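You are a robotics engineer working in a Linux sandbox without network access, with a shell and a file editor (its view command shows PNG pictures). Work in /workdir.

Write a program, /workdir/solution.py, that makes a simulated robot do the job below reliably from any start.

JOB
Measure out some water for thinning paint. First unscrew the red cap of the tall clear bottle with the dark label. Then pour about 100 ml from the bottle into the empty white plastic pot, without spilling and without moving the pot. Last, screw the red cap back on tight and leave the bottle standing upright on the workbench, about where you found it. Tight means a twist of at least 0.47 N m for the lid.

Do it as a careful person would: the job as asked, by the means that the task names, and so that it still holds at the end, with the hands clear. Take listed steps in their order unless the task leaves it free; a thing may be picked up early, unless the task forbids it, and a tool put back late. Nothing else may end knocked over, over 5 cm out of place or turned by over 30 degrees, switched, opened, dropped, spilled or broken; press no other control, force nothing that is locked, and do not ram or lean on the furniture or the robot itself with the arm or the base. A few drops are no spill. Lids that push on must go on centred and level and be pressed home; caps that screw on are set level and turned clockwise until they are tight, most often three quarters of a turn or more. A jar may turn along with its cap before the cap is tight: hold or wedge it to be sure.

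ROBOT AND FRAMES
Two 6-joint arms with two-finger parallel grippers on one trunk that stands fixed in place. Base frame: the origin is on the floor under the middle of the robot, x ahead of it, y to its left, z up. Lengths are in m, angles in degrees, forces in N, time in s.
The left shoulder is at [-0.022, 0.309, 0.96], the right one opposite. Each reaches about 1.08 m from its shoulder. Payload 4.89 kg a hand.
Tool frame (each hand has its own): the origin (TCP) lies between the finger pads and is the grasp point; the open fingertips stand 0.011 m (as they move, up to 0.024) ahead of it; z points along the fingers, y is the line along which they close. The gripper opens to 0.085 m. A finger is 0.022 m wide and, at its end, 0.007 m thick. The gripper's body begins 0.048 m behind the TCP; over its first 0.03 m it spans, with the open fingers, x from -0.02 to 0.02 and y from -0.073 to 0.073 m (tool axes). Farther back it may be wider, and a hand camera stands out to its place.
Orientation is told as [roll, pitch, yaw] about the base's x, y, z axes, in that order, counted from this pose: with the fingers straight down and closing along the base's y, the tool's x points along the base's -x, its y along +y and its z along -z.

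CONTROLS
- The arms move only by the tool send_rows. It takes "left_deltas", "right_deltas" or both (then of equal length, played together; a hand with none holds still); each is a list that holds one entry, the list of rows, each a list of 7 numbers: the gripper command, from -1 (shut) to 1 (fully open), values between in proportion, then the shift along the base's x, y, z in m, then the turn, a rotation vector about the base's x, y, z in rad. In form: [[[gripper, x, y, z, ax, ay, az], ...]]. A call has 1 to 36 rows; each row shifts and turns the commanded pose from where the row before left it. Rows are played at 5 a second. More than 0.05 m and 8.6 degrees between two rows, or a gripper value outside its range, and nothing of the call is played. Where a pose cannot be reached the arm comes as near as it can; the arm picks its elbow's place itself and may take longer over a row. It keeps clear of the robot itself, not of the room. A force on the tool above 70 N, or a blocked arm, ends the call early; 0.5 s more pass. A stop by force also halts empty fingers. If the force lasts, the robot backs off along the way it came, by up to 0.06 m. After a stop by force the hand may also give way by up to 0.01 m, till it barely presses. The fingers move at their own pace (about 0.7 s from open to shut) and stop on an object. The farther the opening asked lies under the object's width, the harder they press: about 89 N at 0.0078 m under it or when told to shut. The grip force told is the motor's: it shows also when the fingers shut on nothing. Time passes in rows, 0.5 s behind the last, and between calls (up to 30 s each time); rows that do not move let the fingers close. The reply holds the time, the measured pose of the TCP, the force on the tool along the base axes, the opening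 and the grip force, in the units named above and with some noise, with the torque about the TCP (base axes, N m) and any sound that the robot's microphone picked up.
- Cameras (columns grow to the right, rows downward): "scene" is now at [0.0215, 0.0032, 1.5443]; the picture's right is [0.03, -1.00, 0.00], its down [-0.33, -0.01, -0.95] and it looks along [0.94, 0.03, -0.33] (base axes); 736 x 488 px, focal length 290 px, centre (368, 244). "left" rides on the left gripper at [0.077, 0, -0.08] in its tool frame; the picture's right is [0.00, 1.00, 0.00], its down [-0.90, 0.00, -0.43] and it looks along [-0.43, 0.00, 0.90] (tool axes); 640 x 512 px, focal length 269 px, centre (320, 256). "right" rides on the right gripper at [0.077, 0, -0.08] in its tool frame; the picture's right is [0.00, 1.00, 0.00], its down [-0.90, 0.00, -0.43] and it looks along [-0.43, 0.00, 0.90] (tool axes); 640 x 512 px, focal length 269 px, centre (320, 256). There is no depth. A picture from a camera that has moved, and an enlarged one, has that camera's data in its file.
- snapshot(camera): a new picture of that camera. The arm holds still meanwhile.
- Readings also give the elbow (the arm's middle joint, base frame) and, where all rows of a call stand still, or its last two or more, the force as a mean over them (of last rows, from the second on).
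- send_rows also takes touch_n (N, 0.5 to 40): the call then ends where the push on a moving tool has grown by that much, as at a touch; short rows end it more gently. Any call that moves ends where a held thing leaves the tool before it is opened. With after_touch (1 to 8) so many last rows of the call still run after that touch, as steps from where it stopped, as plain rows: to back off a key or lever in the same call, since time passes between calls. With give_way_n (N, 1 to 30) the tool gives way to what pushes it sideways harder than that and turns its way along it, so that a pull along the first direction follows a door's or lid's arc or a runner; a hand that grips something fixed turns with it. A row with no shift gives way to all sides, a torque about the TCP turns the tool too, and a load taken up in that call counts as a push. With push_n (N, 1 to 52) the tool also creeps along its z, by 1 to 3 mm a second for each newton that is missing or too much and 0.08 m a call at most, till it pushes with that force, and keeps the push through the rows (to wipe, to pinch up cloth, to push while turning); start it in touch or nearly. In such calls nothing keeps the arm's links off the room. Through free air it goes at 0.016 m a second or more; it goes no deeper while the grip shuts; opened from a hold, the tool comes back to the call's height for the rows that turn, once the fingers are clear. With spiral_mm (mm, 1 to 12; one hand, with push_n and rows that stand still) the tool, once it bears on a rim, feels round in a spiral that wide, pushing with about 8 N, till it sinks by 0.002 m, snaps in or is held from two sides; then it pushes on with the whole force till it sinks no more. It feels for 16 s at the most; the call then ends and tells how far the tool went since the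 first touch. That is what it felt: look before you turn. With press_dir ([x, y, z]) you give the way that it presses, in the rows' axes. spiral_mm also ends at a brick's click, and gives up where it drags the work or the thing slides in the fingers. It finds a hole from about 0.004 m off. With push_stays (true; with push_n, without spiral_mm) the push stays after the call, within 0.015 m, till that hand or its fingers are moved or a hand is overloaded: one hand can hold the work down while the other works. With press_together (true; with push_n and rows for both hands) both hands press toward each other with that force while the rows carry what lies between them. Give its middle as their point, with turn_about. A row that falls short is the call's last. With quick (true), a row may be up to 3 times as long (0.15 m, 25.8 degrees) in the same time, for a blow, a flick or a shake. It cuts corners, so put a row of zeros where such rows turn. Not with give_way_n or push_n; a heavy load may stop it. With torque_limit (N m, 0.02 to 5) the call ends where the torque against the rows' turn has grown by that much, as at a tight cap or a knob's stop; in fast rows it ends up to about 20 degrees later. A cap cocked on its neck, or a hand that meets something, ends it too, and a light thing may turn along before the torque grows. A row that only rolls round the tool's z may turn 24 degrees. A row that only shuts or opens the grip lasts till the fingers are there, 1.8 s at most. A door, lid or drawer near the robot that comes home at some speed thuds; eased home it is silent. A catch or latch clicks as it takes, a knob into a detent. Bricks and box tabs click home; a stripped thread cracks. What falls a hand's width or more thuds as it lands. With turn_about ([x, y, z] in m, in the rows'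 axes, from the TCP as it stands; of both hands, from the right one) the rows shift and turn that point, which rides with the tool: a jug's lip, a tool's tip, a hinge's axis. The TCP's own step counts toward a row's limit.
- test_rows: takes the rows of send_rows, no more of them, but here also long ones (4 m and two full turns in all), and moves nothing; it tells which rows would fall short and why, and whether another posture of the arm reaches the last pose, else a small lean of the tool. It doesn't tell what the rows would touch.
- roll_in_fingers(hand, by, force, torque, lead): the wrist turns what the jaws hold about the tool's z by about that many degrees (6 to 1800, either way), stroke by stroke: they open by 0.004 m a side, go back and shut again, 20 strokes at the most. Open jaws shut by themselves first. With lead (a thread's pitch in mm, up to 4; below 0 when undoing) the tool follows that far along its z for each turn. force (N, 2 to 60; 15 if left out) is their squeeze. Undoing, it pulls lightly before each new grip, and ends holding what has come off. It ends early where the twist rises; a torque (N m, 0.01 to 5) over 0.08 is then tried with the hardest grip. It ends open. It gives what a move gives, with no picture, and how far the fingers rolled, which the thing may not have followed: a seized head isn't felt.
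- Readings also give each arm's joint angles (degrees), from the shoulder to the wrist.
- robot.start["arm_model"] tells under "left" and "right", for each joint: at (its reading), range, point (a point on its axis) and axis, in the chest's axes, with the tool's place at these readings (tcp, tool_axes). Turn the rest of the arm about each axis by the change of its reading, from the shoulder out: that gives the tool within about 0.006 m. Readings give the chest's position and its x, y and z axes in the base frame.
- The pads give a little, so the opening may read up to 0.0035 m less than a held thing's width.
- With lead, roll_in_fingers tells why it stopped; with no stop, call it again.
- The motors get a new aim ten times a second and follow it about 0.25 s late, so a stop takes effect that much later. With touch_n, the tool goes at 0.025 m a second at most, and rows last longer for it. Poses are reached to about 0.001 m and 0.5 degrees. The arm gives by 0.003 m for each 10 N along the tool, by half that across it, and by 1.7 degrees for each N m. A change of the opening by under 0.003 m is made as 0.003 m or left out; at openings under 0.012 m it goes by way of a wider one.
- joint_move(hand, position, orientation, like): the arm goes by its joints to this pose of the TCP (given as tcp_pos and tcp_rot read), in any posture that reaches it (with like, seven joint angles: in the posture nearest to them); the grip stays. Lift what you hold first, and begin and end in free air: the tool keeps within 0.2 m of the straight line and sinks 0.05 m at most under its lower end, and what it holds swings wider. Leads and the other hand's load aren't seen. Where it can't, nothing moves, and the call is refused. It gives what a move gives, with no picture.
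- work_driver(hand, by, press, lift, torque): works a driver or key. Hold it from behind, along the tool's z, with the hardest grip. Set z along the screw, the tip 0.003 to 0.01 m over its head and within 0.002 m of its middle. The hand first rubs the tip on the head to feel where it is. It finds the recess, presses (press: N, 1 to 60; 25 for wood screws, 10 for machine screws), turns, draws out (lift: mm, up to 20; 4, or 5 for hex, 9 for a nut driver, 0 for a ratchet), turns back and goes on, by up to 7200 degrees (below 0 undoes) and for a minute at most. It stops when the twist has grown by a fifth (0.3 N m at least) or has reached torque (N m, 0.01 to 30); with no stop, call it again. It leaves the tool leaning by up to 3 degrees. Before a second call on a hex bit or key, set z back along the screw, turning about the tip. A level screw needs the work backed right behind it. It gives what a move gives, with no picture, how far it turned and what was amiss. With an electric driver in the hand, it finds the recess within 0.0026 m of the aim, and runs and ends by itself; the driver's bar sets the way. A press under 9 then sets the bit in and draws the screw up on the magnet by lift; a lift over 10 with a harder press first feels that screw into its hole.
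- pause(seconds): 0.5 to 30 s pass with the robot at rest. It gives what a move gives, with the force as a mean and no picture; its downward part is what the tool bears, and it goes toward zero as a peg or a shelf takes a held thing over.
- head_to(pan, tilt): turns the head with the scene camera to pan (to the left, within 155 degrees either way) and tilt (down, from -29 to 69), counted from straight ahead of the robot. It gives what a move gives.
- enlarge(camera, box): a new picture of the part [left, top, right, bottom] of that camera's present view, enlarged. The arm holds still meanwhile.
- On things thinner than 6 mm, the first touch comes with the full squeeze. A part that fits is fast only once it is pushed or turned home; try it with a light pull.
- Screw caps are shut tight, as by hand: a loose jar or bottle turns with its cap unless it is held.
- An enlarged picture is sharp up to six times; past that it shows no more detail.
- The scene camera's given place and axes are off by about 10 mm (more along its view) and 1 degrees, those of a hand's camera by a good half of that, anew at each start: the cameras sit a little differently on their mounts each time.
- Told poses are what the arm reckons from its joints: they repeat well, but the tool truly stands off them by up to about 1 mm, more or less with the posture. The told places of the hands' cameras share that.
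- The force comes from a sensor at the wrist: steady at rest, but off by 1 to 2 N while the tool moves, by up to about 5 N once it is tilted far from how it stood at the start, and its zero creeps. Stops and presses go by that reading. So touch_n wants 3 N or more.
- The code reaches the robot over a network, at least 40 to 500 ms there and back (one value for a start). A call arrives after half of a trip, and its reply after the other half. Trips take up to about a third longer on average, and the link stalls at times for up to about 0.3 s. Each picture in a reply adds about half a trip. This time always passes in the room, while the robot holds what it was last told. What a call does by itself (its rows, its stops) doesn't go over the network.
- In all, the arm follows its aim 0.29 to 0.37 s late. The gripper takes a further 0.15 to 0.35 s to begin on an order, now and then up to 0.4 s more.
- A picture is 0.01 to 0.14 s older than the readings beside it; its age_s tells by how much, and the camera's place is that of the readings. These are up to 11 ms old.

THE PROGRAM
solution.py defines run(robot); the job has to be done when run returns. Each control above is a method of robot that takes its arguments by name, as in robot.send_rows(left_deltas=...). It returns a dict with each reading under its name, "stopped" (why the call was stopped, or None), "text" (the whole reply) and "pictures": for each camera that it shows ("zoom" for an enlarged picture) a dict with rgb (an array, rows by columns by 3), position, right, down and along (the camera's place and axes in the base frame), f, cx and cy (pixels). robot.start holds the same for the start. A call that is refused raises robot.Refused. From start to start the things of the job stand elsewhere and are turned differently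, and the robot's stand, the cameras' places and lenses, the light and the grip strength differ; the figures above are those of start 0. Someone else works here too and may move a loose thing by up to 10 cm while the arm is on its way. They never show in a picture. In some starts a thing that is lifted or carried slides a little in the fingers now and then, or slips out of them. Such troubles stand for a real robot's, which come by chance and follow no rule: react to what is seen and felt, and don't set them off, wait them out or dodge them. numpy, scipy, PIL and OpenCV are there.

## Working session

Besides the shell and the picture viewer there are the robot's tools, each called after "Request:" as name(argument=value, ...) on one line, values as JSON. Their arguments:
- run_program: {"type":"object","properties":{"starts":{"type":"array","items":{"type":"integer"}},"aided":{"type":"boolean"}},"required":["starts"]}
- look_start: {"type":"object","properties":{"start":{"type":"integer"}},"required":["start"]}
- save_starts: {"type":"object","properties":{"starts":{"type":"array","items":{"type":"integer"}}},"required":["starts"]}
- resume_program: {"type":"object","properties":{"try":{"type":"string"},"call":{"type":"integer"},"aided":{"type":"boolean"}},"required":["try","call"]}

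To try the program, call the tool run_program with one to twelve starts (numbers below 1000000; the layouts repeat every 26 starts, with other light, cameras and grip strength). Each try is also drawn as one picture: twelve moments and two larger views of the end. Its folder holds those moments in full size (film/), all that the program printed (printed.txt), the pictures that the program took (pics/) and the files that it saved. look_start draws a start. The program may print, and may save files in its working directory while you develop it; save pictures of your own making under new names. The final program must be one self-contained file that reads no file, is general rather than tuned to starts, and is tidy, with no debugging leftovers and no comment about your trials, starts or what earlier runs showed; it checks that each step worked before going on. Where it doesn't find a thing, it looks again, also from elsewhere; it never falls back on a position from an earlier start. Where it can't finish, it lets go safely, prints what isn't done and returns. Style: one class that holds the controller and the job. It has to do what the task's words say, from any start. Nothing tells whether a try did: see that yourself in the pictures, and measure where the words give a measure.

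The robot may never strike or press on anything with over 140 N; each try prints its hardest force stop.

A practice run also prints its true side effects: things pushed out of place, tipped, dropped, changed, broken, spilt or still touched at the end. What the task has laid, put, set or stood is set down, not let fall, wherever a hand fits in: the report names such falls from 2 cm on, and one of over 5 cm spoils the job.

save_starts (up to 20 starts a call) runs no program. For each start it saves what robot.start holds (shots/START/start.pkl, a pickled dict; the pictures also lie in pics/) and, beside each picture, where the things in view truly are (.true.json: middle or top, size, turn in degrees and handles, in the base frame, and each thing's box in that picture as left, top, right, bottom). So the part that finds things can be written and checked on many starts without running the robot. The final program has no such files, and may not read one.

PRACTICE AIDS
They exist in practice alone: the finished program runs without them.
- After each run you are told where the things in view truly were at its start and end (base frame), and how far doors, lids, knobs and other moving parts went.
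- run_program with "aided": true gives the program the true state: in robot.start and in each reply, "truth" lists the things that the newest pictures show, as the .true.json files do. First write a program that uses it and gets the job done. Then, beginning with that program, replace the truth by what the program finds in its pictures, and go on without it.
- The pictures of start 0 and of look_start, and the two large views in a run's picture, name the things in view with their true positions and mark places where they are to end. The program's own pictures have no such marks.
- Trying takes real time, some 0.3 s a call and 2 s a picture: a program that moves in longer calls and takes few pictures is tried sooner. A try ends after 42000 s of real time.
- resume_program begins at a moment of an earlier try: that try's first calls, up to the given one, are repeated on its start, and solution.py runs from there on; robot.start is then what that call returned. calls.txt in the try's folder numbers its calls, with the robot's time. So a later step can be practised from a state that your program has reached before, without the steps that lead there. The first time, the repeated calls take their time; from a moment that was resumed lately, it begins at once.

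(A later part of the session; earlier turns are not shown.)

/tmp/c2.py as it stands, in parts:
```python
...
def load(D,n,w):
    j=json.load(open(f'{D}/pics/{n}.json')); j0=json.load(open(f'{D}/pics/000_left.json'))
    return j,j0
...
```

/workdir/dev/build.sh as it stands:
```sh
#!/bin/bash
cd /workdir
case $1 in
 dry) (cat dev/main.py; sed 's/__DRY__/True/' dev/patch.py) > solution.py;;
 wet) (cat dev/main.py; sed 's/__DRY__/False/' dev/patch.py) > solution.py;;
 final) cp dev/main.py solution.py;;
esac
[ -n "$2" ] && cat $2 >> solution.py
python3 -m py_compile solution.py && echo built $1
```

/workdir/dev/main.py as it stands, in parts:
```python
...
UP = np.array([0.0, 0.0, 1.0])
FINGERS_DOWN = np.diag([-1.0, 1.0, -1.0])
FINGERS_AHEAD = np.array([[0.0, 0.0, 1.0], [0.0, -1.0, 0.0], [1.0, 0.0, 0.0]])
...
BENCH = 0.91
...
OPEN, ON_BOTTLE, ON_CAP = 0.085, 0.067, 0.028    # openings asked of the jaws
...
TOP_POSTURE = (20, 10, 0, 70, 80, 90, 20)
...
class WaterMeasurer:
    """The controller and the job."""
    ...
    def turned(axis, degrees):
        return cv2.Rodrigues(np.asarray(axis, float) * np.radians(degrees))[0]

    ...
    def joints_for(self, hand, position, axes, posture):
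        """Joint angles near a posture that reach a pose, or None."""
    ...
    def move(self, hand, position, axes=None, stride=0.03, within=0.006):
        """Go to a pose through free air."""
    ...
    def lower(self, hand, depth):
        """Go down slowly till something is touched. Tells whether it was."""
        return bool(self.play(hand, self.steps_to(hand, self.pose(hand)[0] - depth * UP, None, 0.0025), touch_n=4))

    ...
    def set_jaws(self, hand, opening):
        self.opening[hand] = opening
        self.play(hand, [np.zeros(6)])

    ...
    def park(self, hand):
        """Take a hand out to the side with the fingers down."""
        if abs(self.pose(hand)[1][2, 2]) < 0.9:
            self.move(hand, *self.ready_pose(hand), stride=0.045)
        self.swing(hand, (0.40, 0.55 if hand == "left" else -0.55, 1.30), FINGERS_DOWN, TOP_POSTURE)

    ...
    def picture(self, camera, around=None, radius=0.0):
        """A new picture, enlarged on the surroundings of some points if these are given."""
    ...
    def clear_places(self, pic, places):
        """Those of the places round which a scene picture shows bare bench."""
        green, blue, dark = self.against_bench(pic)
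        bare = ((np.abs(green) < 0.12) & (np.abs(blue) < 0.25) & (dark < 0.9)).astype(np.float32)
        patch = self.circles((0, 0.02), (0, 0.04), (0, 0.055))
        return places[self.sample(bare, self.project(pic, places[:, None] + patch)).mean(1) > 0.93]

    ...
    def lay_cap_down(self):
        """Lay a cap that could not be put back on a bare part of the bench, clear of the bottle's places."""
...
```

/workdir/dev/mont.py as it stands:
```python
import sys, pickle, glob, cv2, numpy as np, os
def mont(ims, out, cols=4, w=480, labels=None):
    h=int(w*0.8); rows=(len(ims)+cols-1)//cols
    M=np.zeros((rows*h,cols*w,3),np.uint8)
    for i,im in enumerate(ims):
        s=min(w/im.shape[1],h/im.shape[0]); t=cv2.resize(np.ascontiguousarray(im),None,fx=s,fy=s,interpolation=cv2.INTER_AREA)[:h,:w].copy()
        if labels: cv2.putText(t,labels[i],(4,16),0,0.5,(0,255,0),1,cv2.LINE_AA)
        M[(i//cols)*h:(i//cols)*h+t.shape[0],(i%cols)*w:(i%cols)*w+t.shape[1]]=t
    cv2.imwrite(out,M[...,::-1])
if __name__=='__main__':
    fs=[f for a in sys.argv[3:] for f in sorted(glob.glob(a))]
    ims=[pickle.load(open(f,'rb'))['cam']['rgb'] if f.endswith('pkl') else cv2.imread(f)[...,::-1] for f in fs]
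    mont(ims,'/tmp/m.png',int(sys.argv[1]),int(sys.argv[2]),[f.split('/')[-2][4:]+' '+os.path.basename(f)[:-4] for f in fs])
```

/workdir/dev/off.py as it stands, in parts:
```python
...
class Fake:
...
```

```bash
cd /workdir && sed -n 800,1130p dev/main.py; cat dev/patch.py
```

```text
        self.move("right", tcp + CAP_HOVER * UP, stride=0.008)
        self.cap_in_hand = (self.cap_in_hand and cap is not None and self.held_cap() is not None
                            and self.readings["right_gripper_width"] > ON_CAP + 0.002)
        if self.cap_in_hand:
            self.capped = False
            self.parting = {"tcp": tcp, "axes": axes, "cap": cap}
        return self.cap_in_hand

    def right_yaw(self):
        """The right hand's turn about the vertical, within the half turn that it works in."""
        return (self.readings["right_tcp_rot"][2] + 90) % 360 - 90

    def unscrew(self):
        """Take the cap off, note how cap and neck stood, and hold the cap aside."""
        self.carry(CAP_STATION, self.level(CAP_STATION_HEADING))
        for _ in range(3):
            cap = self.find_cap()
            self.move("right", cap + 0.045 * UP, FINGERS_DOWN)
            self.move("right", cap + 0.0165 * UP, stride=0.012, within=0.0005)
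            if self.turn_cap_off():
                break
            self.set_jaws("right", OPEN)
            self.spin(-self.right_yaw())
        else:
            raise RuntimeError("the cap did not come off")
        guess = cap - (CAP_HEIGHT - RING_HEIGHT) * UP
        ring = self.look_both_ways(lambda: self.locate_ring(guess), -180)
        self.parting["ring"] = guess if ring is None else ring
        self.stand_aside()

    def stand_aside(self):
        self.move("right", np.r_[CAP_STATION[:2] + [-0.05, -0.22], self.pose("right")[0][2]])

    def seat_cap(self):
        """Line the cap up with the neck and set it on. Tells whether it went all the way down."""
        parting = self.parting
        guess = self.on_bottle(RING_HEIGHT)
        self.move("right", np.r_[self.pose("right")[0][:2], guess[2] + 0.085])
        self.move("right", parting["tcp"] + guess - parting["ring"] + CAP_HOVER * UP,
                  self.turned(UP, 180) @ parting["axes"])
        ring = self.look_both_ways(lambda: self.locate_ring(guess), 180)
        cap = self.held_cap()
        if ring is not None and cap is not None and not self.straighten(ring):
            aim = parting["tcp"] + ring - parting["ring"] - parting["axes"] @ ((cap - parting["cap"]) * [1, 0, 1])
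            self.move("right", aim + 0.014 * UP, parting["axes"], stride=0.012, within=0.0003)
            if self.lower("right", 0.036):
                now = self.held_cap()
                depth = aim[2] - self.pose("right")[0][2] + (0 if now is None else now[2] - cap[2])
                if depth < 0.003:
                    self.play("right", [np.zeros(6)] * 5, push_n=5, spiral_mm=3)
                    depth = aim[2] - self.pose("right")[0][2]
                if 0.003 <= depth < 0.015:
                    return True
            self.move("right", self.pose("right")[0] + CAP_HOVER * UP, stride=0.01)
        self.spin(-180)
        return False

    def tighten(self):
        """Turn the seated cap home. Tells whether it came tight, and only after a fair length of thread."""
        turned = 0.0
        for _ in range(3):
            reply = self.call("roll_in_fingers", hand="right", by=720, force=30, lead=THREAD_LEAD, torque=TWIST)
            turned += abs(reply["fingers rolled"])
            if reply["stopped"]:
                break
        self.cap_in_hand = False
        self.opening["right"] = 0.05
        return "rose to the torque" in (reply["stopped"] or "") and turned > 150

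    def screw_on(self):
        """Put the cap back on tight; one that binds early is taken off and set on afresh."""
        for attempt in range(4):
            if attempt or self.has_slid():
                self.take_anew()
            self.carry(CAP_STATION, self.level(CAP_STATION_HEADING))
            if not any(self.seat_cap() for _ in range(4)):
                self.stand_aside()
                continue
            tight = self.tighten()
            self.capped = True
            self.set_jaws("right", OPEN)
            self.move("right", self.pose("right")[0] + 0.06 * UP)
            self.spin(-self.right_yaw())
            if tight:
                self.stand_aside()
                return
            self.unscrew()
        raise RuntimeError("the cap did not go on tight")

    def lay_cap_down(self):
        """Lay a cap that could not be put back on a bare part of the bench, clear of the bottle's places."""
        if not self.cap_in_hand:
            return
        self.get_ready("right")
        axes = self.turned([0, 1, 0], 40) @ FINGERS_AHEAD
        places = np.array([[x, y, BENCH] for x in np.arange(0.92, 0.7, -0.03) for y in (-0.2, -0.3, -0.1, -0.4)])
        for place in self.clear_places(self.picture("scene"), places):
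            above = place + 0.07 * UP
            if (abs(place[1] - self.bottle[1]) > 0.13 and np.linalg.norm(place - self.home[0]) > 0.1
                    and self.joints_for("right", above + [0.02, 0, 0], axes, SIDE_POSTURE) is not None):
                self.move("right", above + [-0.1, 0, 0.1], axes)
                self.move("right", above)
                self.lower("right", 0.07)
                self.cap_in_hand = False
                self.set_jaws("right", 0.05)
                self.move("right", above)
                self.set_jaws("right", OPEN)
                self.get_ready("right")
                return
        raise RuntimeError("the right hand finds no place for the cap")

    # ---------------------------------------------------------------- pouring

    @staticmethod
    def volumes(tilt, heads):
        """The ml in the bottle when, at a tilt, the water stands at these heights over the lip."""
        sin, cos = np.sin(np.radians(tilt)), np.cos(np.radians(tilt))
        heights = np.arange(0.001, MOUTH_HEIGHT, 0.002)
        radii = np.interp(heights, *np.array(BOTTLE_INSIDE).T)
        axis = MOUTH_RADIUS * sin - (MOUTH_HEIGHT - heights) * cos
        cut = np.clip((np.reshape(heads, (-1, 1)) - axis) / sin / radii, -1, 1)
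        return (radii ** 2 * (np.arccos(-cut) + cut * np.sqrt(1 - cut ** 2))).sum(1) * 0.002 * 1e6

    def tilt_for(self, volume, head):
        """The tilt at which this volume stands at this height over the lip."""
        tilts = np.arange(100.0, 39.0, -1.0)
        return float(np.interp(volume, [self.volumes(tilt, head)[0] for tilt in tilts], tilts))

    def drained(self, contents, tilts, seconds):
        """What is left of the guessed contents after a time in which the tilt goes from tilts[0] to tilts[1].

        The lip is taken as a round weir.
        """
        heads = np.linspace(0, 0.03, 31)
        count = max(int(np.ceil(seconds / 0.05)), 1)
        for i in range(count):
            if i == 0 or tilts[0] != tilts[1]:
                table = self.volumes(tilts[0] + (tilts[1] - tilts[0]) * (i + 0.5) / count, heads)
            flow = 0.65 * self.openness * (1000 * np.interp(contents, table, heads)) ** 1.8
            contents = contents - flow * max(seconds, 0) / count
        return contents

    @staticmethod
    def pour_height(tilt, lip):
        """The lowest TCP height at a tilt that keeps the lip over the rim, and bottle and hand off the bench."""
        sin, cos = np.sin(np.radians(tilt)), np.cos(np.radians(tilt))
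        return BENCH + max(POT_HEIGHT + 0.018 + MOUTH_RADIUS * sin - lip * cos,
                           (MOUTH_HEIGHT - lip + 0.02) * cos + BODY_RADIUS * sin + 0.02,
                           0.09 * sin + 0.02 * cos)

    def tilt(self):
        return np.degrees(np.arccos(np.clip(self.pose("left")[1][2, 0], -1, 1)))

    def tilt_to(self, goal, lip, stride):
        """Roll the left hand to a tilt in steps of at most `stride` degrees. Returns how long the steps take."""
        tcp, axes = self.pose("left")
        tilts = np.linspace(self.tilt(), goal, int(np.ceil(abs(goal - self.tilt()) / stride + 1e-6)) + 1)
        heights = np.r_[tcp[2], [self.pour_height(tilt, lip) for tilt in tilts[1:]]]
        axis = self.unit(axes[:, 2] * [1, 1, 0])
        stopped = self.play("left", [np.r_[rise * UP, np.radians(turn) * axis]
                                     for rise, turn in zip(np.diff(heights), np.diff(tilts))])
        if stopped:
            raise RuntimeError(f"tilting the bottle was stopped ({stopped})")
        return 0.2 * (len(tilts) - 1)

    def pour_heading(self):
        """A heading from which the left hand reaches the pot with the bottle's foot toward the free side."""
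        for heading in (0, 10, 20, -10, 30, -20):
            axes = self.level(heading)
            beside = self.pot + 0.1 * UP - 0.12 * axes[:, 1] + 0.02 * axes[:, 2]
            if np.isfinite(self.strain("left", beside, axes, EASY_BEND)):
                return heading
        raise RuntimeError("the left hand does not reach the pot")

    def face_pot(self):
        """Carry the bottle to where the left camera sees the pot beside it. Returns the hand's level axes."""
        axes = self.level(self.pour_heading())
        self.carry(self.pot + 0.185 * UP - 0.14 * axes[:, 2] - 0.18 * axes[:, 1], axes)
        return axes

    def look_at_pot(self):
        """Measure where the pot is. Returns the hand's level axes."""
        for _ in range(5):
            axes = self.face_pot()
            shift = self.update_pot(self.picture("left", self.pot + POT_HEIGHT * UP, 0.11), 0.05)
            if shift < 0.015:
                return axes
            if np.isinf(shift):
                self.survey("pot")
        raise RuntimeError("the pot is not seen from the hand")

    def look_into_pot(self):
        """Lean the left hand so that its camera looks down into the pot. Returns the ml seen there, or None."""
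        level = self.level(self.pour_heading())
        for roll, pitch in ((35, 25), (42, 18)):
            axes = self.turned(level[:, 1], -pitch) @ self.turned(level[:, 2], roll) @ level
            middle = self.pot + 0.06 * UP
            self.move("left", middle - axes @ [0.026, 0.168, 0.13], axes, stride=0.02)
            pic = self.picture("left", middle, 0.085)
            water = self.fit_water(pic) if self.update_pot(pic, 0.02) < 0.02 else None
            if water is not None:
                return water
        return None

    def pot_from_head(self):
        return self.fit_pot(self.picture("scene", self.pot + POT_HEIGHT * UP, 0.13), 0.07)

    def line_up(self):
        """Bring the mouth over the pot, tilted but not yet pouring. Returns how far the lip is from the TCP."""
        for _ in range(6):
            axes = self.look_at_pot()
            if self.has_slid():
                self.take_anew()
                continue
            before = self.pot_from_head()
            lip = self.label[0] + MOUTH_HEIGHT - LABEL_TOP
            place = self.pot - (lip + 0.012) * axes[:, 1] - self.label[2] * axes[:, 2]
            self.move("left", np.r_[place[:2], self.pour_height(0, lip) + 0.01], axes, stride=0.025)
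            self.tilt_to(45, lip, 5)
            after = self.pot_from_head()
            if before is None or (after is not None and np.linalg.norm(after - before) < 0.01):
                return lip
            self.tilt_to(0, lip, 5)
        raise RuntimeError("the bottle could not be lined up with the pot")

    def pour(self, amount, lip):
        """Let about `amount` ml run out and tilt back. Returns the estimate of what ran out.

        The wrist tells weight changes only while the arm is still. So the bottle is tilted in a few steps,
        and the readings between them rate the guesses at fill and flow, which bridge the moves.
        """
        at_first, tilt, clock = self.contents, self.tilt(), self.readings["time"]
        earlier_misfit, zeros, force, trip = self.misfit, [], np.zeros(3), 0.5

        def run_on(until, to_tilt):
            nonlocal tilt, clock
            self.contents = self.drained(self.contents, (tilt, to_tilt), until - clock)
            tilt, clock = to_tilt, max(clock, until)

        def step_to(goal, stride):
            duration = self.tilt_to(goal, lip, stride)
            arrival = self.readings["time"] - 0.5 + ARM_LAG
            run_on(arrival - duration, tilt)
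            run_on(arrival, self.tilt())

        for _ in range(150):
            weights = np.exp((self.misfit.min() - self.misfit) / 2)
            weights /= weights.sum()
            # What is out if the bottle is tilted back at once, or only after one more reading.
            soon = self.drained(self.contents, (tilt, tilt), self.readings["time"] - clock + trip + ARM_LAG + 0.1)
            later = self.drained(soon, (tilt, tilt), trip + 0.5)
            out = [weights @ (at_first - left) for left in (soon, later)]
            if out[1] >= amount:
                time.sleep(float(np.interp(amount, out, [0, trip + 0.5])))
                break

            order = np.argsort(self.contents)
            fullest = self.contents[order][np.searchsorted(np.cumsum(weights[order]), 0.97)]
            goal = min(self.tilt_for(weights @ at_first - amount, 0.002 + 2.5e-5 * amount),
                       self.tilt_for(fullest, GENTLE_HEAD), 97)
            trickling = (out[1] - out[0]) / (trip + 0.5) < 4
            if goal > tilt + 0.5 and trickling and (len(zeros) >= 6 or tilt < 50):
                step_to(goal, 2.5)
                earlier_misfit, zeros = self.misfit, []
                continue

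            asked, before, force = self.readings["time"], force, self.force("left")
            trip = min(self.readings["time"] - asked - 0.5, trip + 0.2)
            if np.linalg.norm((force - before)[:2]) > 0.13:    # the arm has stirred, and the sensor's zero with it
                earlier_misfit, zeros = self.misfit, []
            run_on(self.readings["time"] - 0.25, tilt)
            zeros.append(force[2] + NEWTON_PER_ML * self.contents)
            self.misfit = earlier_misfit + len(zeros) * np.var(zeros, axis=0) / 0.03 ** 2

        step_to(tilt - 15, 5)
        return float(weights @ (at_first - self.contents))

    def measure_out(self):
        """Pour a little short, see what the pot holds, and top it up."""
        for goal in (FIRST_POUR, AMOUNT, AMOUNT, AMOUNT):
            lip = self.line_up()
            try:
                self.poured += self.pour(goal - self.poured, lip)
                self.force("left", 1.0)    # the last drops fall into the pot
                self.tilt_to(35, lip, 5)
                water = self.look_into_pot()
            finally:
                self.face_pot()
            if water is None:
                print("the waterline is not seen in the pot; going by the weight")
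            else:
                self.poured = water
            if self.poured > AMOUNT - 6:
                break
        if abs(self.poured - AMOUNT) > 12:
            raise RuntimeError(f"the pot got {self.poured:.0f} ml")

    # ---------------------------------------------------------------- the job

    def attempt(self, name, step):
        """Do one step of the job; say so if it fails."""
        try:
            step()
            return True
        except (RuntimeError, self.robot.Refused) as trouble:
            print(f"not done: {name}: {trouble}")
            return False

    def run(self):
        done = self.attempt("taking the bottle", self.take_bottle) and self.attempt("unscrewing", self.unscrew)
        if done:
            done = self.attempt("measuring out the water", self.measure_out)
        else:
            print("not done: measuring out the water")
        if self.cap_in_hand and self.holder:
            done &= self.attempt("screwing the cap on", self.screw_on)
        if self.home is not None:
            done &= self.attempt("standing the bottle back", self.put_back)
        if self.cap_in_hand:
            print("not done: the bottle is left open")
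            self.attempt("laying the cap down", self.lay_cap_down)
        if done:
            print(f"done: {self.poured:.0f} ml poured, cap tight, bottle back in its place")


def run(robot):
    WaterMeasurer(robot).run()


# ---- development logging
import pickle
DRY = __DRY__
W = WaterMeasurer
np.set_printoptions(precision=1, suppress=True, linewidth=200)
LOG = open('log.txt', 'w', buffering=1)
def fmt(v):
    if isinstance(v, np.ndarray): return str(np.round(v * 1000, 1)) if v.ndim == 1 else 'M'
    if isinstance(v, (tuple, list)): return '(' + ','.join(fmt(x) for x in v) + ')'
    if isinstance(v, dict): return 'pic'
    if callable(v): return 'f'
    if isinstance(v, float): return f'{v:.3f}'
    return str(v)
def log(s, *a): print(f"{s.readings['time']:6.1f}", *a, file=LOG)
def truth(s):
    o = []
    for t in s.readings.get('truth', []):
        k = {'deionised water bottle': 'B', 'lid': 'L', 'mixing pot': 'P'}.get(t['name'])
        if k: o.append(f"{k}{[round(v*1000) for v in t['centre']]}t{t['tilt']}y{t['yaw']:.0f}")
    return ' '.join(o)
def wrap(name, tr=False):
    f = getattr(W, name)
    def g(s, *a, **k):
        r = f(s, *a, **k)
        log(s, name, fmt(a)[:60], '->', fmt(r), truth(s) if tr else '')
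        return r
    setattr(W, name, g)
for n in 'find_bottle find_pot fit_pot held_cap has_slid fit_water look_into_pot straighten choose_stand lower pour line_up'.split(): wrap(n)
for n in 'take_anew touch_down grasp lift set_down look_both_ways turn_cap_off seat_cap tighten put_back look_from_afar'.split(): wrap(n, True)
_fit = W.fit
def fit(s, pic, image, solids, place, spans, seen=None):
    p, sc = _fit(s, pic, image, solids, place, spans, seen)
    import sys
    log(s, '   fit', sys._getframe(1).f_code.co_name, fmt(p), 'moved', fmt(p - place), round(float(sc), 2))
    return p, sc
W.fit = fit
_call = W.call
def call(s, c, **k):
    r = _call(s, c, **k)
    extra = [l for l in r['text'].split('\n') if l and not l.startswith(('time', 'left', 'right', 'chest', 'head'))]
    if extra: log(s, '   ', c, [e[:90] for e in extra], 'R', fmt(s.pose('right')[0]), 'L', fmt(s.pose('left')[0]))
    if s.tilt() > 50 and abs(s.pose('left')[1][2, 2]) < 0.5: log(s, '   pour', c, round(s.tilt(), 2), r.get('left_mean force', ''), r['left_ft_torque'], r['left_tcp_pos'])
    return r
W.call = call
_cp = W.clear_places
def clear_places(s, pic, places):
    r = _cp(s, pic, places); log(s, 'clear', len(r), 'of', len(places)); return r
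W.clear_places = clear_places
_fw = W.fit_water
def fit_water(s, pic):
    pickle.dump(dict(cam=pic, pot=s.pot), open(f'water{s.readings["time"]:.0f}.pkl', 'wb')); return _fw(s, pic)
W.fit_water = fit_water
if DRY:
    def dry(s, amount, lip):
        s.tilt_to(70, lip, 2.5); s.picture('scene', s.pot + 0.1 * UP, 0.25)
        return 100.0
    W.pour = dry
else:
    def level_pic(s, name):
        s.see_label(); label = s.label; tcp, axes = s.pose('left')
        pickle.dump(dict(cam=s.picture('left', tcp + axes @ label - 0.015 * UP, 0.055), label=tcp + axes @ label, truth=s.readings.get('truth')), open(name, 'wb'))
    _look = W.look_at_pot
    def look_at_pot(s):
        r = _look(s)
        if s.poured == 0: level_pic(s, 'level0.pkl')
        return r
    W.look_at_pot = look_at_pot
    _mo = W.measure_out
    def measure_out(s):
        _mo(s); level_pic(s, 'level1.pkl')
    W.measure_out = measure_out
    _put = W.put_back
    def put_back(s):
        _put(s)
        s.move('left', s.pot + [-0.09, 0, 0.19], s.turned([0, 1, 0], 35) @ FINGERS_AHEAD)
        pickle.dump(dict(cam=s.picture('left', s.pot + 0.06 * UP, 0.065), pot=s.pot, truth=s.readings.get('truth')), open('after_hand.pkl', 'wb'))
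        s.rest('left')
    W.put_back = put_back
```

```bash
cd /workdir && dev/build.sh dry dev/t14.py
```

```text
built dry
```

Request:
run_program(starts=[4,13,2,6,3], aided=true)

```text
start 4: the program ran to its end; ended at 161 s after 78 calls; force stops 0; side effects: spirit/cap is still touched; picture: runs/016_start4/film.png
truly, at the start (base frame, m): deionised water bottle middle [0.986, 0.028, 1.031], turned -123.0 degrees; mixing pot middle [0.932, 0.177, 0.953], turned 19.0 degrees
truly, at the end (base frame, m): deionised water bottle middle [0.988, 0.028, 1.031], turned -121.0 degrees; mixing pot middle [0.932, 0.177, 0.953], turned 19.0 degrees; lid middle [0.399, -0.55, 1.287], turned 25.0 degrees
truly, parts that move: fixings drawer slides from 0 (shut) to 340 (open) mm: 0 at the start, 0 to 0 on the way, 0 at the end; driver trigger slides from 0 (shut) to 8 (open) mm: -0 at the start, -0 to -0 on the way, -0 at the end; sander switch slides from 0 (shut) to 14 (open) mm: -0 at the start, -0 to -0 on the way, -0 at the end; driver chuck turns from 0 (shut) to 360 (open) degrees: -0 at the start, -0 to -0 on the way, -0 at the end; abrasives drawer slides from 0 (shut) to 340 (open) mm: 0 at the start, 0 to 0 on the way, 0 at the end
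not done: screwing the cap on: forced
not done: the bottle is left open
not done: laying the cap down: it found no way there; nothing moved

start 13: the program ran to its end; ended at 183 s after 103 calls; force stops 0; side effects: spirit/cap is still touched; picture: runs/016_start13/film.png
truly, at the start (base frame, m): deionised water bottle middle [0.788, -0.359, 1.031], turned -109.0 degrees; mixing pot middle [0.753, 0.169, 0.953], turned 6.0 degrees
truly, at the end (base frame, m): deionised water bottle middle [0.75, -0.044, 1.031], turned -85.0 degrees; mixing pot middle [0.753, 0.169, 0.953], turned 6.0 degrees; lid middle [0.4, -0.55, 1.287], turned 74.0 degrees
truly, parts that move: driver trigger slides from 0 (shut) to 8 (open) mm: -0 at the start, -0 to -0 on the way, -0 at the end; tools drawer slides from 0 (shut) to 340 (open) mm: 0 at the start, 0 to 0 on the way, 0 at the end; driver chuck turns from 0 (shut) to 360 (open) degrees: -0 at the start, -0 to -0 on the way, -0 at the end; fixings drawer slides from 0 (shut) to 340 (open) mm: 0 at the start, 0 to 0 on the way, 0 at the end; first screw slides from 0 (shut) to 18 (open) mm: 0 at the start, 0 to 0 on the way, 0 at the end; second screw slides from 0 (shut) to 18 (open) mm: 0 at the start, 0 to 0 on the way, 0 at the end; abrasives drawer slides from 0 (shut) to 340 (open) mm: 0 at the start, 0 to 0 on the way, 0 at the end
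not done: screwing the cap on: forced
not done: standing the bottle back: it found no way there; nothing moved
not done: the bottle is left open
not done: laying the cap down: it found no way there; nothing moved

start 2: the program ran to its end; ended at 275 s after 152 calls; force stops 0; side effects: none; picture: runs/016_start2/film.png
truly, at the start (base frame, m): deionised water bottle middle [0.83, -0.25, 1.031], turned -90.0 degrees; mixing pot middle [0.85, 0.1, 0.953], turned -90.0 degrees
truly, at the end (base frame, m): deionised water bottle middle [0.833, -0.25, 1.031], turned -90.0 degrees; mixing pot middle [0.85, 0.1, 0.953], turned -90.0 degrees
truly, parts that move: fixings drawer slides from 0 (shut) to 340 (open) mm: 0 at the start, 0 to 0 on the way, 0 at the end; driver trigger slides from 0 (shut) to 8 (open) mm: -0 at the start, -0 to -0 on the way, -0 at the end; driver chuck turns from 0 (shut) to 360 (open) degrees: -0 at the start, -0 to -0 on the way, -0 at the end; first screw slides from 0 (shut) to 18 (open) mm: 0 at the start, 0 to 0 on the way, 0 at the end; second screw slides from 0 (shut) to 18 (open) mm: 0 at the start, 0 to 0 on the way, 0 at the end; sander switch slides from 0 (shut) to 14 (open) mm: -0 at the start, -0 to -0 on the way, -0 at the end; abrasives drawer slides from 0 (shut) to 340 (open) mm: 0 at the start, 0 to 0 on the way, 0 at the end
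done: 100 ml poured, cap tight, bottle back in its place

start 6: the program ran to its end; ended at 257 s after 129 calls; force stops 0; side effects: none; picture: runs/016_start6/film.png
truly, at the start (base frame, m): deionised water bottle middle [0.915, -0.397, 1.031], turned -91.0 degrees; mixing pot middle [0.975, 0.06, 0.953], turned -123.0 degrees
truly, at the end (base frame, m): deionised water bottle middle [0.916, -0.399, 1.031], turned -85.0 degrees; mixing pot middle [0.975, 0.06, 0.953], turned -123.0 degrees
truly, parts that move: driver trigger slides from 0 (shut) to 8 (open) mm: -0 at the start, -0 to -0 on the way, -0 at the end; driver chuck turns from 0 (shut) to 360 (open) degrees: -0 at the start, -0 to -0 on the way, -0 at the end; tools drawer slides from 0 (shut) to 340 (open) mm: 0 at the start, 0 to 0 on the way, 0 at the end; fixings drawer slides from 0 (shut) to 340 (open) mm: 0 at the start, 0 to 0 on the way, 0 at the end; first screw slides from 0 (shut) to 18 (open) mm: 0 at the start, 0 to 0 on the way, 0 at the end; abrasives drawer slides from 0 (shut) to 340 (open) mm: 0 at the start, 0 to 0 on the way, 0 at the end; sander switch slides from 0 (shut) to 14 (open) mm: -0 at the start, -0 to -0 on the way, -0 at the end
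done: 100 ml poured, cap tight, bottle back in its place

start 3: the program ran to its end; ended at 321 s after 142 calls; force stops 0; side effects: none; picture: runs/016_start3/film.png
truly, at the start (base frame, m): deionised water bottle middle [0.862, -0.536, 1.031], turned 4.0 degrees; mixing pot middle [0.844, 0.033, 0.953], turned -20.0 degrees
truly, at the end (base frame, m): deionised water bottle middle [0.862, -0.538, 1.031], turned 0.0 degrees; mixing pot middle [0.844, 0.033, 0.953], turned -20.0 degrees
truly, parts that move: tools drawer slides from 0 (shut) to 340 (open) mm: 0 at the start, 0 to 0 on the way, 0 at the end; driver chuck turns from 0 (shut) to 360 (open) degrees: -0 at the start, -0 to -0 on the way, -0 at the end; driver trigger slides from 0 (shut) to 8 (open) mm: -0 at the start, -0 to -0 on the way, -0 at the end; first screw slides from 0 (shut) to 18 (open) mm: 0 at the start, 0 to 0 on the way, 0 at the end; second screw slides from 0 (shut) to 18 (open) mm: 0 at the start, 0 to 0 on the way, 0 at the end; fixings drawer slides from 0 (shut) to 340 (open) mm: 0 at the start, 0 to 0 on the way, 0 at the end; sander switch slides from 0 (shut) to 14 (open) mm: -0 at the start, -0 to -0 on the way, -0 at the end; abrasives drawer slides from 0 (shut) to 340 (open) mm: 0 at the start, 0 to 0 on the way, 0 at the end
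done: 100 ml poured, cap tight, bottle back in its place
```

```bash
cd /workdir && tail -5 runs/016_start4/calls.txt | cut -c1-420; echo; tail -4 runs/016_start13/calls.txt | cut -c1-420; echo; grep joint_move runs/016_start13/calls.txt | cut -c1-300; tail -5 runs/016_start4/log.txt | cut -c1-250
```

```text
73 153.4 s send_rows
74 155.0 s send_rows
75 155.2 s snapshot
76 158.6 s send_rows
77 160.4 s joint_move

98 176.8 s snapshot
99 179.8 s send_rows
100 181.7 s joint_move
101 182.7 s joint_move

1 1.6 s joint_move
2 4.0 s joint_move
3 7.4 s joint_move
7 10.4 s joint_move
8 13.7 s joint_move
31 46.3 s joint_move
100 181.7 s joint_move
101 182.7 s joint_move
 151.8 lower (left,0.020) -> True 
 151.8 touch_down () -> None B[989, 28, 1032]t0y-121 P[932, 177, 953]t0y19 L[519, -319, 1251]t0y17
 155.0    fit fit_body [991.6  28.8 910. ] moved [4.3 0.4 0. ] 0.81
 155.0 set_down ([987.2  28.4 910. ],-15) -> None B[988, 28, 1031]t0y-121 P[932, 177, 953]t0y19 L[519, -319, 1252]t0y17
 158.6 put_back () -> None B[988, 28, 1031]t0y-121 P[932, 177, 953]t0y19 L[519, -319, 1252]t0y17
```

View /workdir/runs/016_start13/film.png

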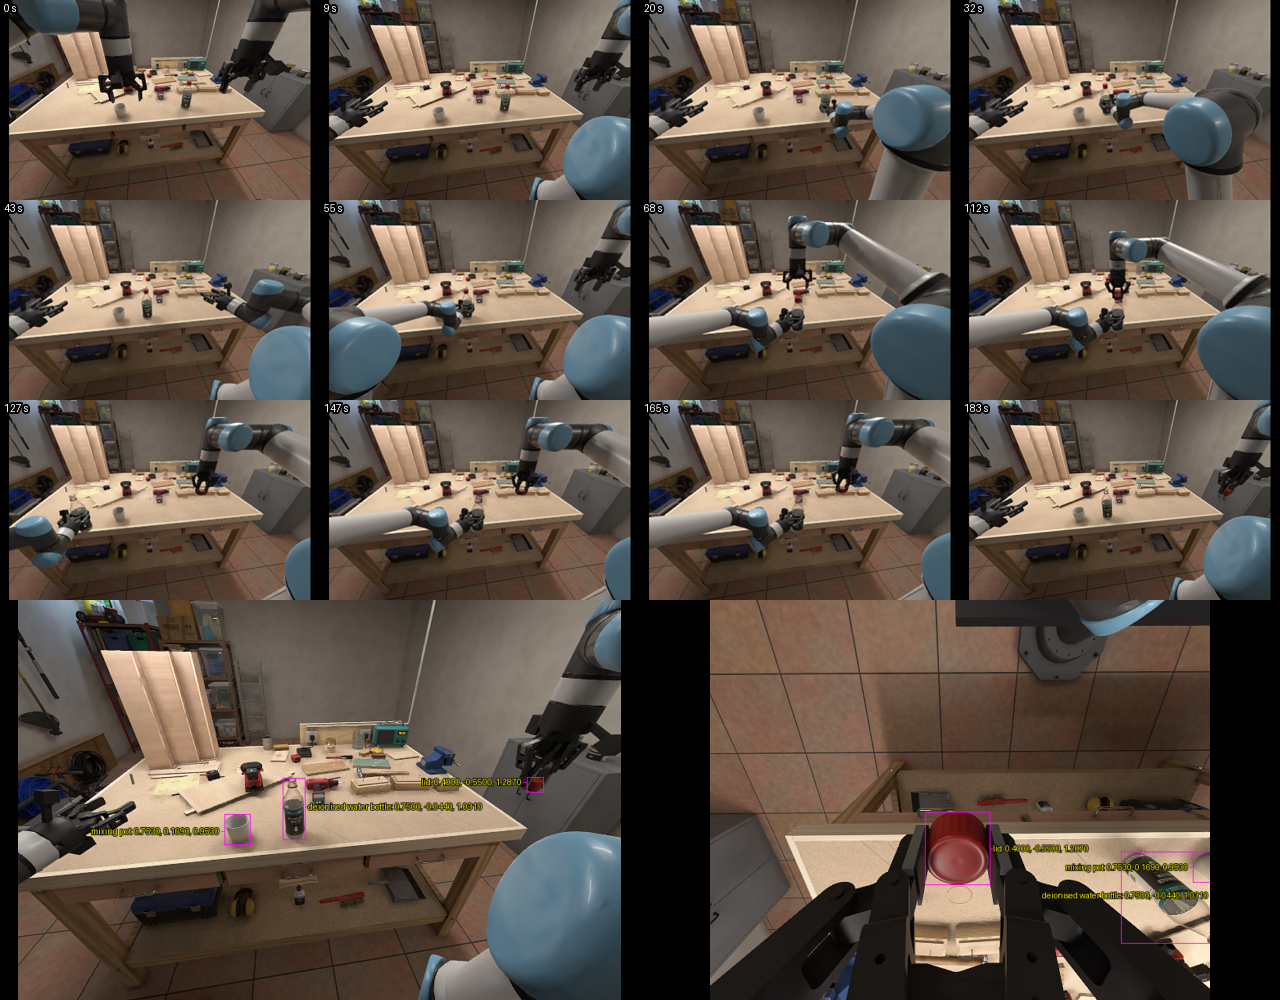

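```bash
cd /workdir && grep -n "def lay_cap_down" -A24 dev/main_v12.py; cat dev/off.py; cat runs/015_start4/printed.txt runs/015_start13/printed.txt 2>/dev/null; sed -n 1,30p dev/reach.py
```

```text
838:    def lay_cap_down(self):
839-        """Lay a cap that could not be put back on the bench, beside the bottle."""
840-        if not self.cap_in_hand:
841-            return
842-        place = self.stand[0] + [-0.02, -0.14, 0.07]
843-        self.spin(180 - self.right_yaw())
844-        for pitch in (85, 70, 55, 40):
845-            axes = self.turned([0, 1, 0], pitch) @ FINGERS_AHEAD
846-            if self.joints_for("right", place + [0.02, 0, 0], axes, self.readings["right_joint angles"]) is not None:
847-                self.move("right", place + [-0.16, 0, 0.1], axes)
848-                self.move("right", place)
849-                self.lower("right", 0.07)
850-                self.set_jaws("right", 0.05)
851-                self.cap_in_hand = False
852-                self.move("right", place)
853-                self.move("right", place + [-0.16, 0, 0.1])
854-                self.set_jaws("right", OPEN)
855-                return
856-        raise RuntimeError("the right hand finds no place for the cap")
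857-
858-    # ---------------------------------------------------------------- pouring
859-
860-    @staticmethod
861-    def volumes(tilt, heads):
862-        """The ml in the bottle when, at a tilt, the water stands at these heights over the lip."""
import pickle,glob,numpy as np,cv2,sys,os
sys.path.insert(0,'/workdir/dev')
from main import *
from mont import mont
np.set_printoptions(precision=1,suppress=True,linewidth=200)
DIRS=sorted(glob.glob('/workdir/runs/00[67]_*'))
def L(f):
    d=pickle.load(open(f,'rb'))
    for k in('position','right','down','along'): d['cam'][k]=np.array(d['cam'][k])
    return d
def files(d,tag): return sorted(glob.glob(f'{d}/d??_{tag}.pkl'))
class Fake:
    start=pickle.load(open('/workdir/shots/5/start.pkl','rb'))
    def snapshot(s,camera): return {'pictures':{camera:s.cam}}
def handof(w,d):
    w.readings=d['r']; return min(('left','right'),key=lambda h:np.linalg.norm(w.pose(h)[0]-d['cam']['position']))
def see(w,d):
    h=handof(w,d); w.robot.cam=d['cam']; return h,(w.picture(h) if h in w.calibrated else w.calibrate(h))
def draw(w,pic,solids,place,convex=True,im=None):
    im=np.ascontiguousarray(pic['rgb']).copy() if im is None else im
    for s in solids:
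        p,n=w.outline(pic,s+place)
        for u in w.project(pic,p): cv2.circle(im,tuple(np.round((u-0.5)*16).astype(int)),16,(0,255,0),-1,cv2.LINE_AA,4)
    return im
_f=WaterMeasurer.fit
def _g(s,*a,**k):
    p,s.sc=_f(s,*a,**k); return p,s.sc
WaterMeasurer.fit=_g
_sb=WaterMeasurer.search_bench
def _h(s,*a):
    p,s.rt=_sb(s,*a); return p,s.rt
WaterMeasurer.search_bench=_h
import json
from PIL import Image
def P(f):
    d=json.load(open(f[:-4]+'.json')); d={k:np.array(v) if isinstance(v,list) else v for k,v in d.items()}
    d['rgb']=np.array(Image.open(f).convert('RGB')); return d
not done: screwing the cap on: forced
not done: the bottle is left open
not done: laying the cap down: the right hand finds no place for the cap
not done: screwing the cap on: forced
not done: standing the bottle back: it found no way there; nothing moved
not done: the bottle is left open
not done: laying the cap down: it found no way there; nothing moved
exec(open('/workdir/dev/off.py').read())
from multiprocessing import Pool
src=open('/workdir/dev/gain.py').read(); exec(src[src.index('T={'):src.index('def job')])
class Wm(WaterMeasurer):
    picture=lambda s,*a:{'right':UP,'down':UP}; fit_cap=lambda s,*a:None; update_pot=lambda s,*a:0; clear_places=lambda s,p,q:q
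def job(bp):
    w=Wm(Fake()); w.bottle,w.pot=(np.r_[x,BENCH] for x in bp)
    try: ph=w.pour_heading()
    except RuntimeError: return 'NOPOUR'
    for bend,hand in((20,'left'),(20,'right'),(7,'left'),(7,'right')):
        h=w.heading_to(hand,w.bottle,bend)
        if h is not None: break
    else: return 'NOREACH'
    if hand=='left': return f'L{h}'
    try: p,fh=w.choose_stand()
    except RuntimeError: return 'NOSTAND'
    return f'R{h} {np.round((p-w.pot)[:2]*1000).astype(int).tolist()}'
if __name__=='__main__':
    pool=Pool(4); print(dict(zip(T,pool.map(job,T.values()))))
    rng=np.random.default_rng(0); C=[]
    while len(C)<200:
        b=rng.uniform([.72,-.58],[1.06,.1]); p=rng.uniform([.73,-.03],[1.0,.3])
        if np.linalg.norm(b-p)>.15: C.append((b,p))
    R=pool.map(job,C); print(sum(r[0]=='L' for r in R),sum(r[0]=='R' for r in R))
    for c,r in zip(C,R):
        if r[0]=='N': print(r,np.round(c,2).tolist())
```

```bash
cd /workdir && cat > /tmp/r.py <<'E'
exec(open('/workdir/dev/off.py').read())
w=WaterMeasurer(Fake())
print(np.array(w.arms['right']['range']).tolist())
for pitch in (70,60,50,40):
  for y in (-0.15,-0.3,-0.45):
    o=[]
    for x in np.arange(0.70,0.96,0.04):
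        axes=w.turned([0,1,0],pitch)@FINGERS_AHEAD
        a=w.joints_for('right',np.array([x,y,BENCH+0.07]),axes,(0,30,0,60,30,90,180))
        o.append('--' if a is None else '%d'%a[3])
    print(pitch,y,o, None if a is None else np.round(a))
E
python3 /tmp/r.py; python3 - <<'E'
import json,glob
for f in sorted(glob.glob('/workdir/shots/*/pics/*scene*.true.json'))[:16]:
    d=json.load(open(f)); d=d if isinstance(d,list) else d.get('things',d)
    for t in d:
        if 'bench' in t['name']: print(f.split('/')[3],{k:t[k] for k in t if k in('name','centre','top','size','yaw')})
E
```

```text
[[-170.0, 170.0], [-95.0, 112.0], [0.0, 0.0], [2.0, 164.0], [-66.0, 273.0], [-170.0, 170.0], [-175.0, 175.0]]
70 -0.15 ['--', '--', '--', '--', '--', '--', '--'] None
70 -0.3 ['--', '--', '--', '--', '--', '--', '--'] None
70 -0.45 ['105', '98', '91', '83', '75', '65', '55'] [-12.  47.   0.  55. 121.  86. 169.]
60 -0.15 ['--', '--', '--', '--', '--', '--', '--'] None
60 -0.3 ['--', '--', '--', '--', '--', '--', '--'] None
60 -0.45 ['112', '106', '99', '92', '84', '75', '66'] [-12.  43.   0.  66. 139.  84. 169.]
50 -0.15 ['--', '--', '--', '--', '--', '--', '--'] None
50 -0.3 ['--', '--', '--', '--', '--', '--', '--'] None
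50 -0.45 ['119', '112', '105', '98', '91', '83', '74'] [-13.  42.   0.  74. 156.  82. 170.]
40 -0.15 ['--', '--', '--', '--', '--', '--', '--'] None
40 -0.3 ['--', '--', '--', '--', '--', '--', '--'] None
40 -0.45 ['124', '117', '111', '103', '96', '88', '80'] [-14.  43.   0.  80. 172.  80. 171.]
```

```bash
cd /workdir && cat > /tmp/r.py <<'E'
exec(open('/workdir/dev/off.py').read())
w=WaterMeasurer(Fake())
for z in (0.02,0.07,0.2):
  for y in (-0.05,-0.15,-0.3,-0.45,-0.55):
    o=[]
    for x in np.arange(0.66,0.96,0.04):
        a=w.joints_for('right',np.array([x,y,BENCH+z]),FINGERS_DOWN,TOP_POSTURE)
        o.append('--' if a is None else '%d'%a[3])
    print(z,y,o)
E
python3 /tmp/r.py; ls runs/016_start4/pics | tail -3; ls shots/3/pics
```

```text
0.02 -0.05 ['79', '71', '63', '53', '41', '23', '--', '--']
0.02 -0.15 ['88', '81', '73', '64', '54', '41', '22', '--']
0.02 -0.3 ['97', '90', '82', '73', '64', '53', '40', '18']
0.02 -0.45 ['99', '92', '84', '76', '66', '56', '43', '24']
0.02 -0.55 ['96', '89', '82', '73', '64', '53', '39', '17']
0.07 -0.05 ['75', '67', '58', '48', '34', '9', '--', '--']
0.07 -0.15 ['84', '77', '69', '60', '49', '35', '7', '--']
0.07 -0.3 ['93', '86', '78', '69', '59', '48', '33', '--']
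0.07 -0.45 ['95', '87', '80', '71', '62', '51', '36', '10']
0.07 -0.55 ['92', '85', '77', '69', '59', '47', '32', '--']
0.2 -0.05 ['59', '50', '39', '22', '--', '--', '--', '--']
0.2 -0.15 ['69', '61', '52', '41', '24', '--', '--', '--']
0.2 -0.3 ['78', '71', '62', '52', '40', '23', '--', '--']
0.2 -0.45 ['80', '73', '64', '55', '43', '27', '--', '--']
0.2 -0.55 ['78', '70', '62', '52', '40', '22', '--', '--']
084_left.png
092_left.json
092_left.png
000_left.json
000_left.png
000_left.true.json
000_right.json
000_right.png
000_right.true.json
000_scene.json
000_scene.png
000_scene.true.json
```

```bash
cd /workdir && python3 - <<'E'
s=open('dev/main.py').read()
a=s.index('    def lay_cap_down(self):'); b=s.index('    # ---------------------------------------------------------------- pouring')
s=s[:a]+'''    def lay_cap_down(self):
        """Lay a cap that could not be put back on a bare part of the bench, clear of the bottle's places."""
        if not self.cap_in_hand:
            return
        self.park("right")
        places = np.array([[x, y, BENCH] for x in (0.84, 0.8, 0.76) for y in (-0.2, -0.3, -0.4, -0.5)])
        for place in self.clear_places(self.picture("scene"), places):
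            if min(abs(place[1] - other[1]) for other in (self.bottle, self.home[0])) < 0.13:
                continue
            before, above = np.array([0.58, place[1], BENCH + 0.2]), place + 0.06 * UP
            self.move("right", before, FINGERS_DOWN)
            self.move("right", above)
            if self.lower("right", 0.06):
                self.cap_in_hand = False
                self.set_jaws("right", 0.05)
            self.move("right", above)
            self.move("right", before)
            if not self.cap_in_hand:
                self.set_jaws("right", OPEN)
                return
        raise RuntimeError("the right hand finds no place for the cap")

'''+s[b:]
open('dev/main.py','w').write(s)
E
dev/build.sh dry dev/t14.py
```

```text
built dry
```

Request:
run_program(starts=[4,13], aided=true)

```text
start 4: the program ran to its end; ended at 178 s after 85 calls; force stops 0; side effects: none; picture: runs/017_start4/film.png
truly, at the start (base frame, m): deionised water bottle middle [0.986, 0.028, 1.031], turned -123.0 degrees; mixing pot middle [0.932, 0.177, 0.953], turned 19.0 degrees
truly, at the end (base frame, m): deionised water bottle middle [0.986, 0.029, 1.031], turned -121.0 degrees; mixing pot middle [0.932, 0.177, 0.953], turned 19.0 degrees; lid middle [0.841, -0.2, 0.921], turned 26.0 degrees
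truly, parts that move: fixings drawer slides from 0 (shut) to 340 (open) mm: 0 at the start, 0 to 0 on the way, 0 at the end; driver trigger slides from 0 (shut) to 8 (open) mm: -0 at the start, -0 to -0 on the way, -0 at the end; sander switch slides from 0 (shut) to 14 (open) mm: -0 at the start, -0 to -0 on the way, -0 at the end; driver chuck turns from 0 (shut) to 360 (open) degrees: -0 at the start, -0 to -0 on the way, -0 at the end; abrasives drawer slides from 0 (shut) to 340 (open) mm: 0 at the start, 0 to 0 on the way, 0 at the end; tools drawer slides from 0 (shut) to 340 (open) mm: 0 at the start, 0 to 0 on the way, 0 at the end
not done: screwing the cap on: forced
not done: the bottle is left open

start 13: the program ran to its end; ended at 237 s after 132 calls; force stops 0; side effects: none; picture: runs/017_start13/film.png
truly, at the start (base frame, m): deionised water bottle middle [0.788, -0.359, 1.031], turned -109.0 degrees; mixing pot middle [0.753, 0.169, 0.953], turned 6.0 degrees
truly, at the end (base frame, m): deionised water bottle middle [0.793, -0.358, 1.031], turned -110.0 degrees; mixing pot middle [0.753, 0.169, 0.953], turned 6.0 degrees
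truly, parts that move: driver trigger slides from 0 (shut) to 8 (open) mm: -0 at the start, -0 to -0 on the way, -0 at the end; tools drawer slides from 0 (shut) to 340 (open) mm: 0 at the start, 0 to 0 on the way, 0 at the end; driver chuck turns from 0 (shut) to 360 (open) degrees: -0 at the start, -0 to -0 on the way, -0 at the end; fixings drawer slides from 0 (shut) to 340 (open) mm: 0 at the start, 0 to 0 on the way, 0 at the end; first screw slides from 0 (shut) to 18 (open) mm: 0 at the start, 0 to 0 on the way, 0 at the end; second screw slides from 0 (shut) to 18 (open) mm: 0 at the start, 0 to 0 on the way, 0 at the end; abrasives drawer slides from 0 (shut) to 340 (open) mm: 0 at the start, 0 to 0 on the way, 0 at the end
not done: screwing the cap on: forced
```

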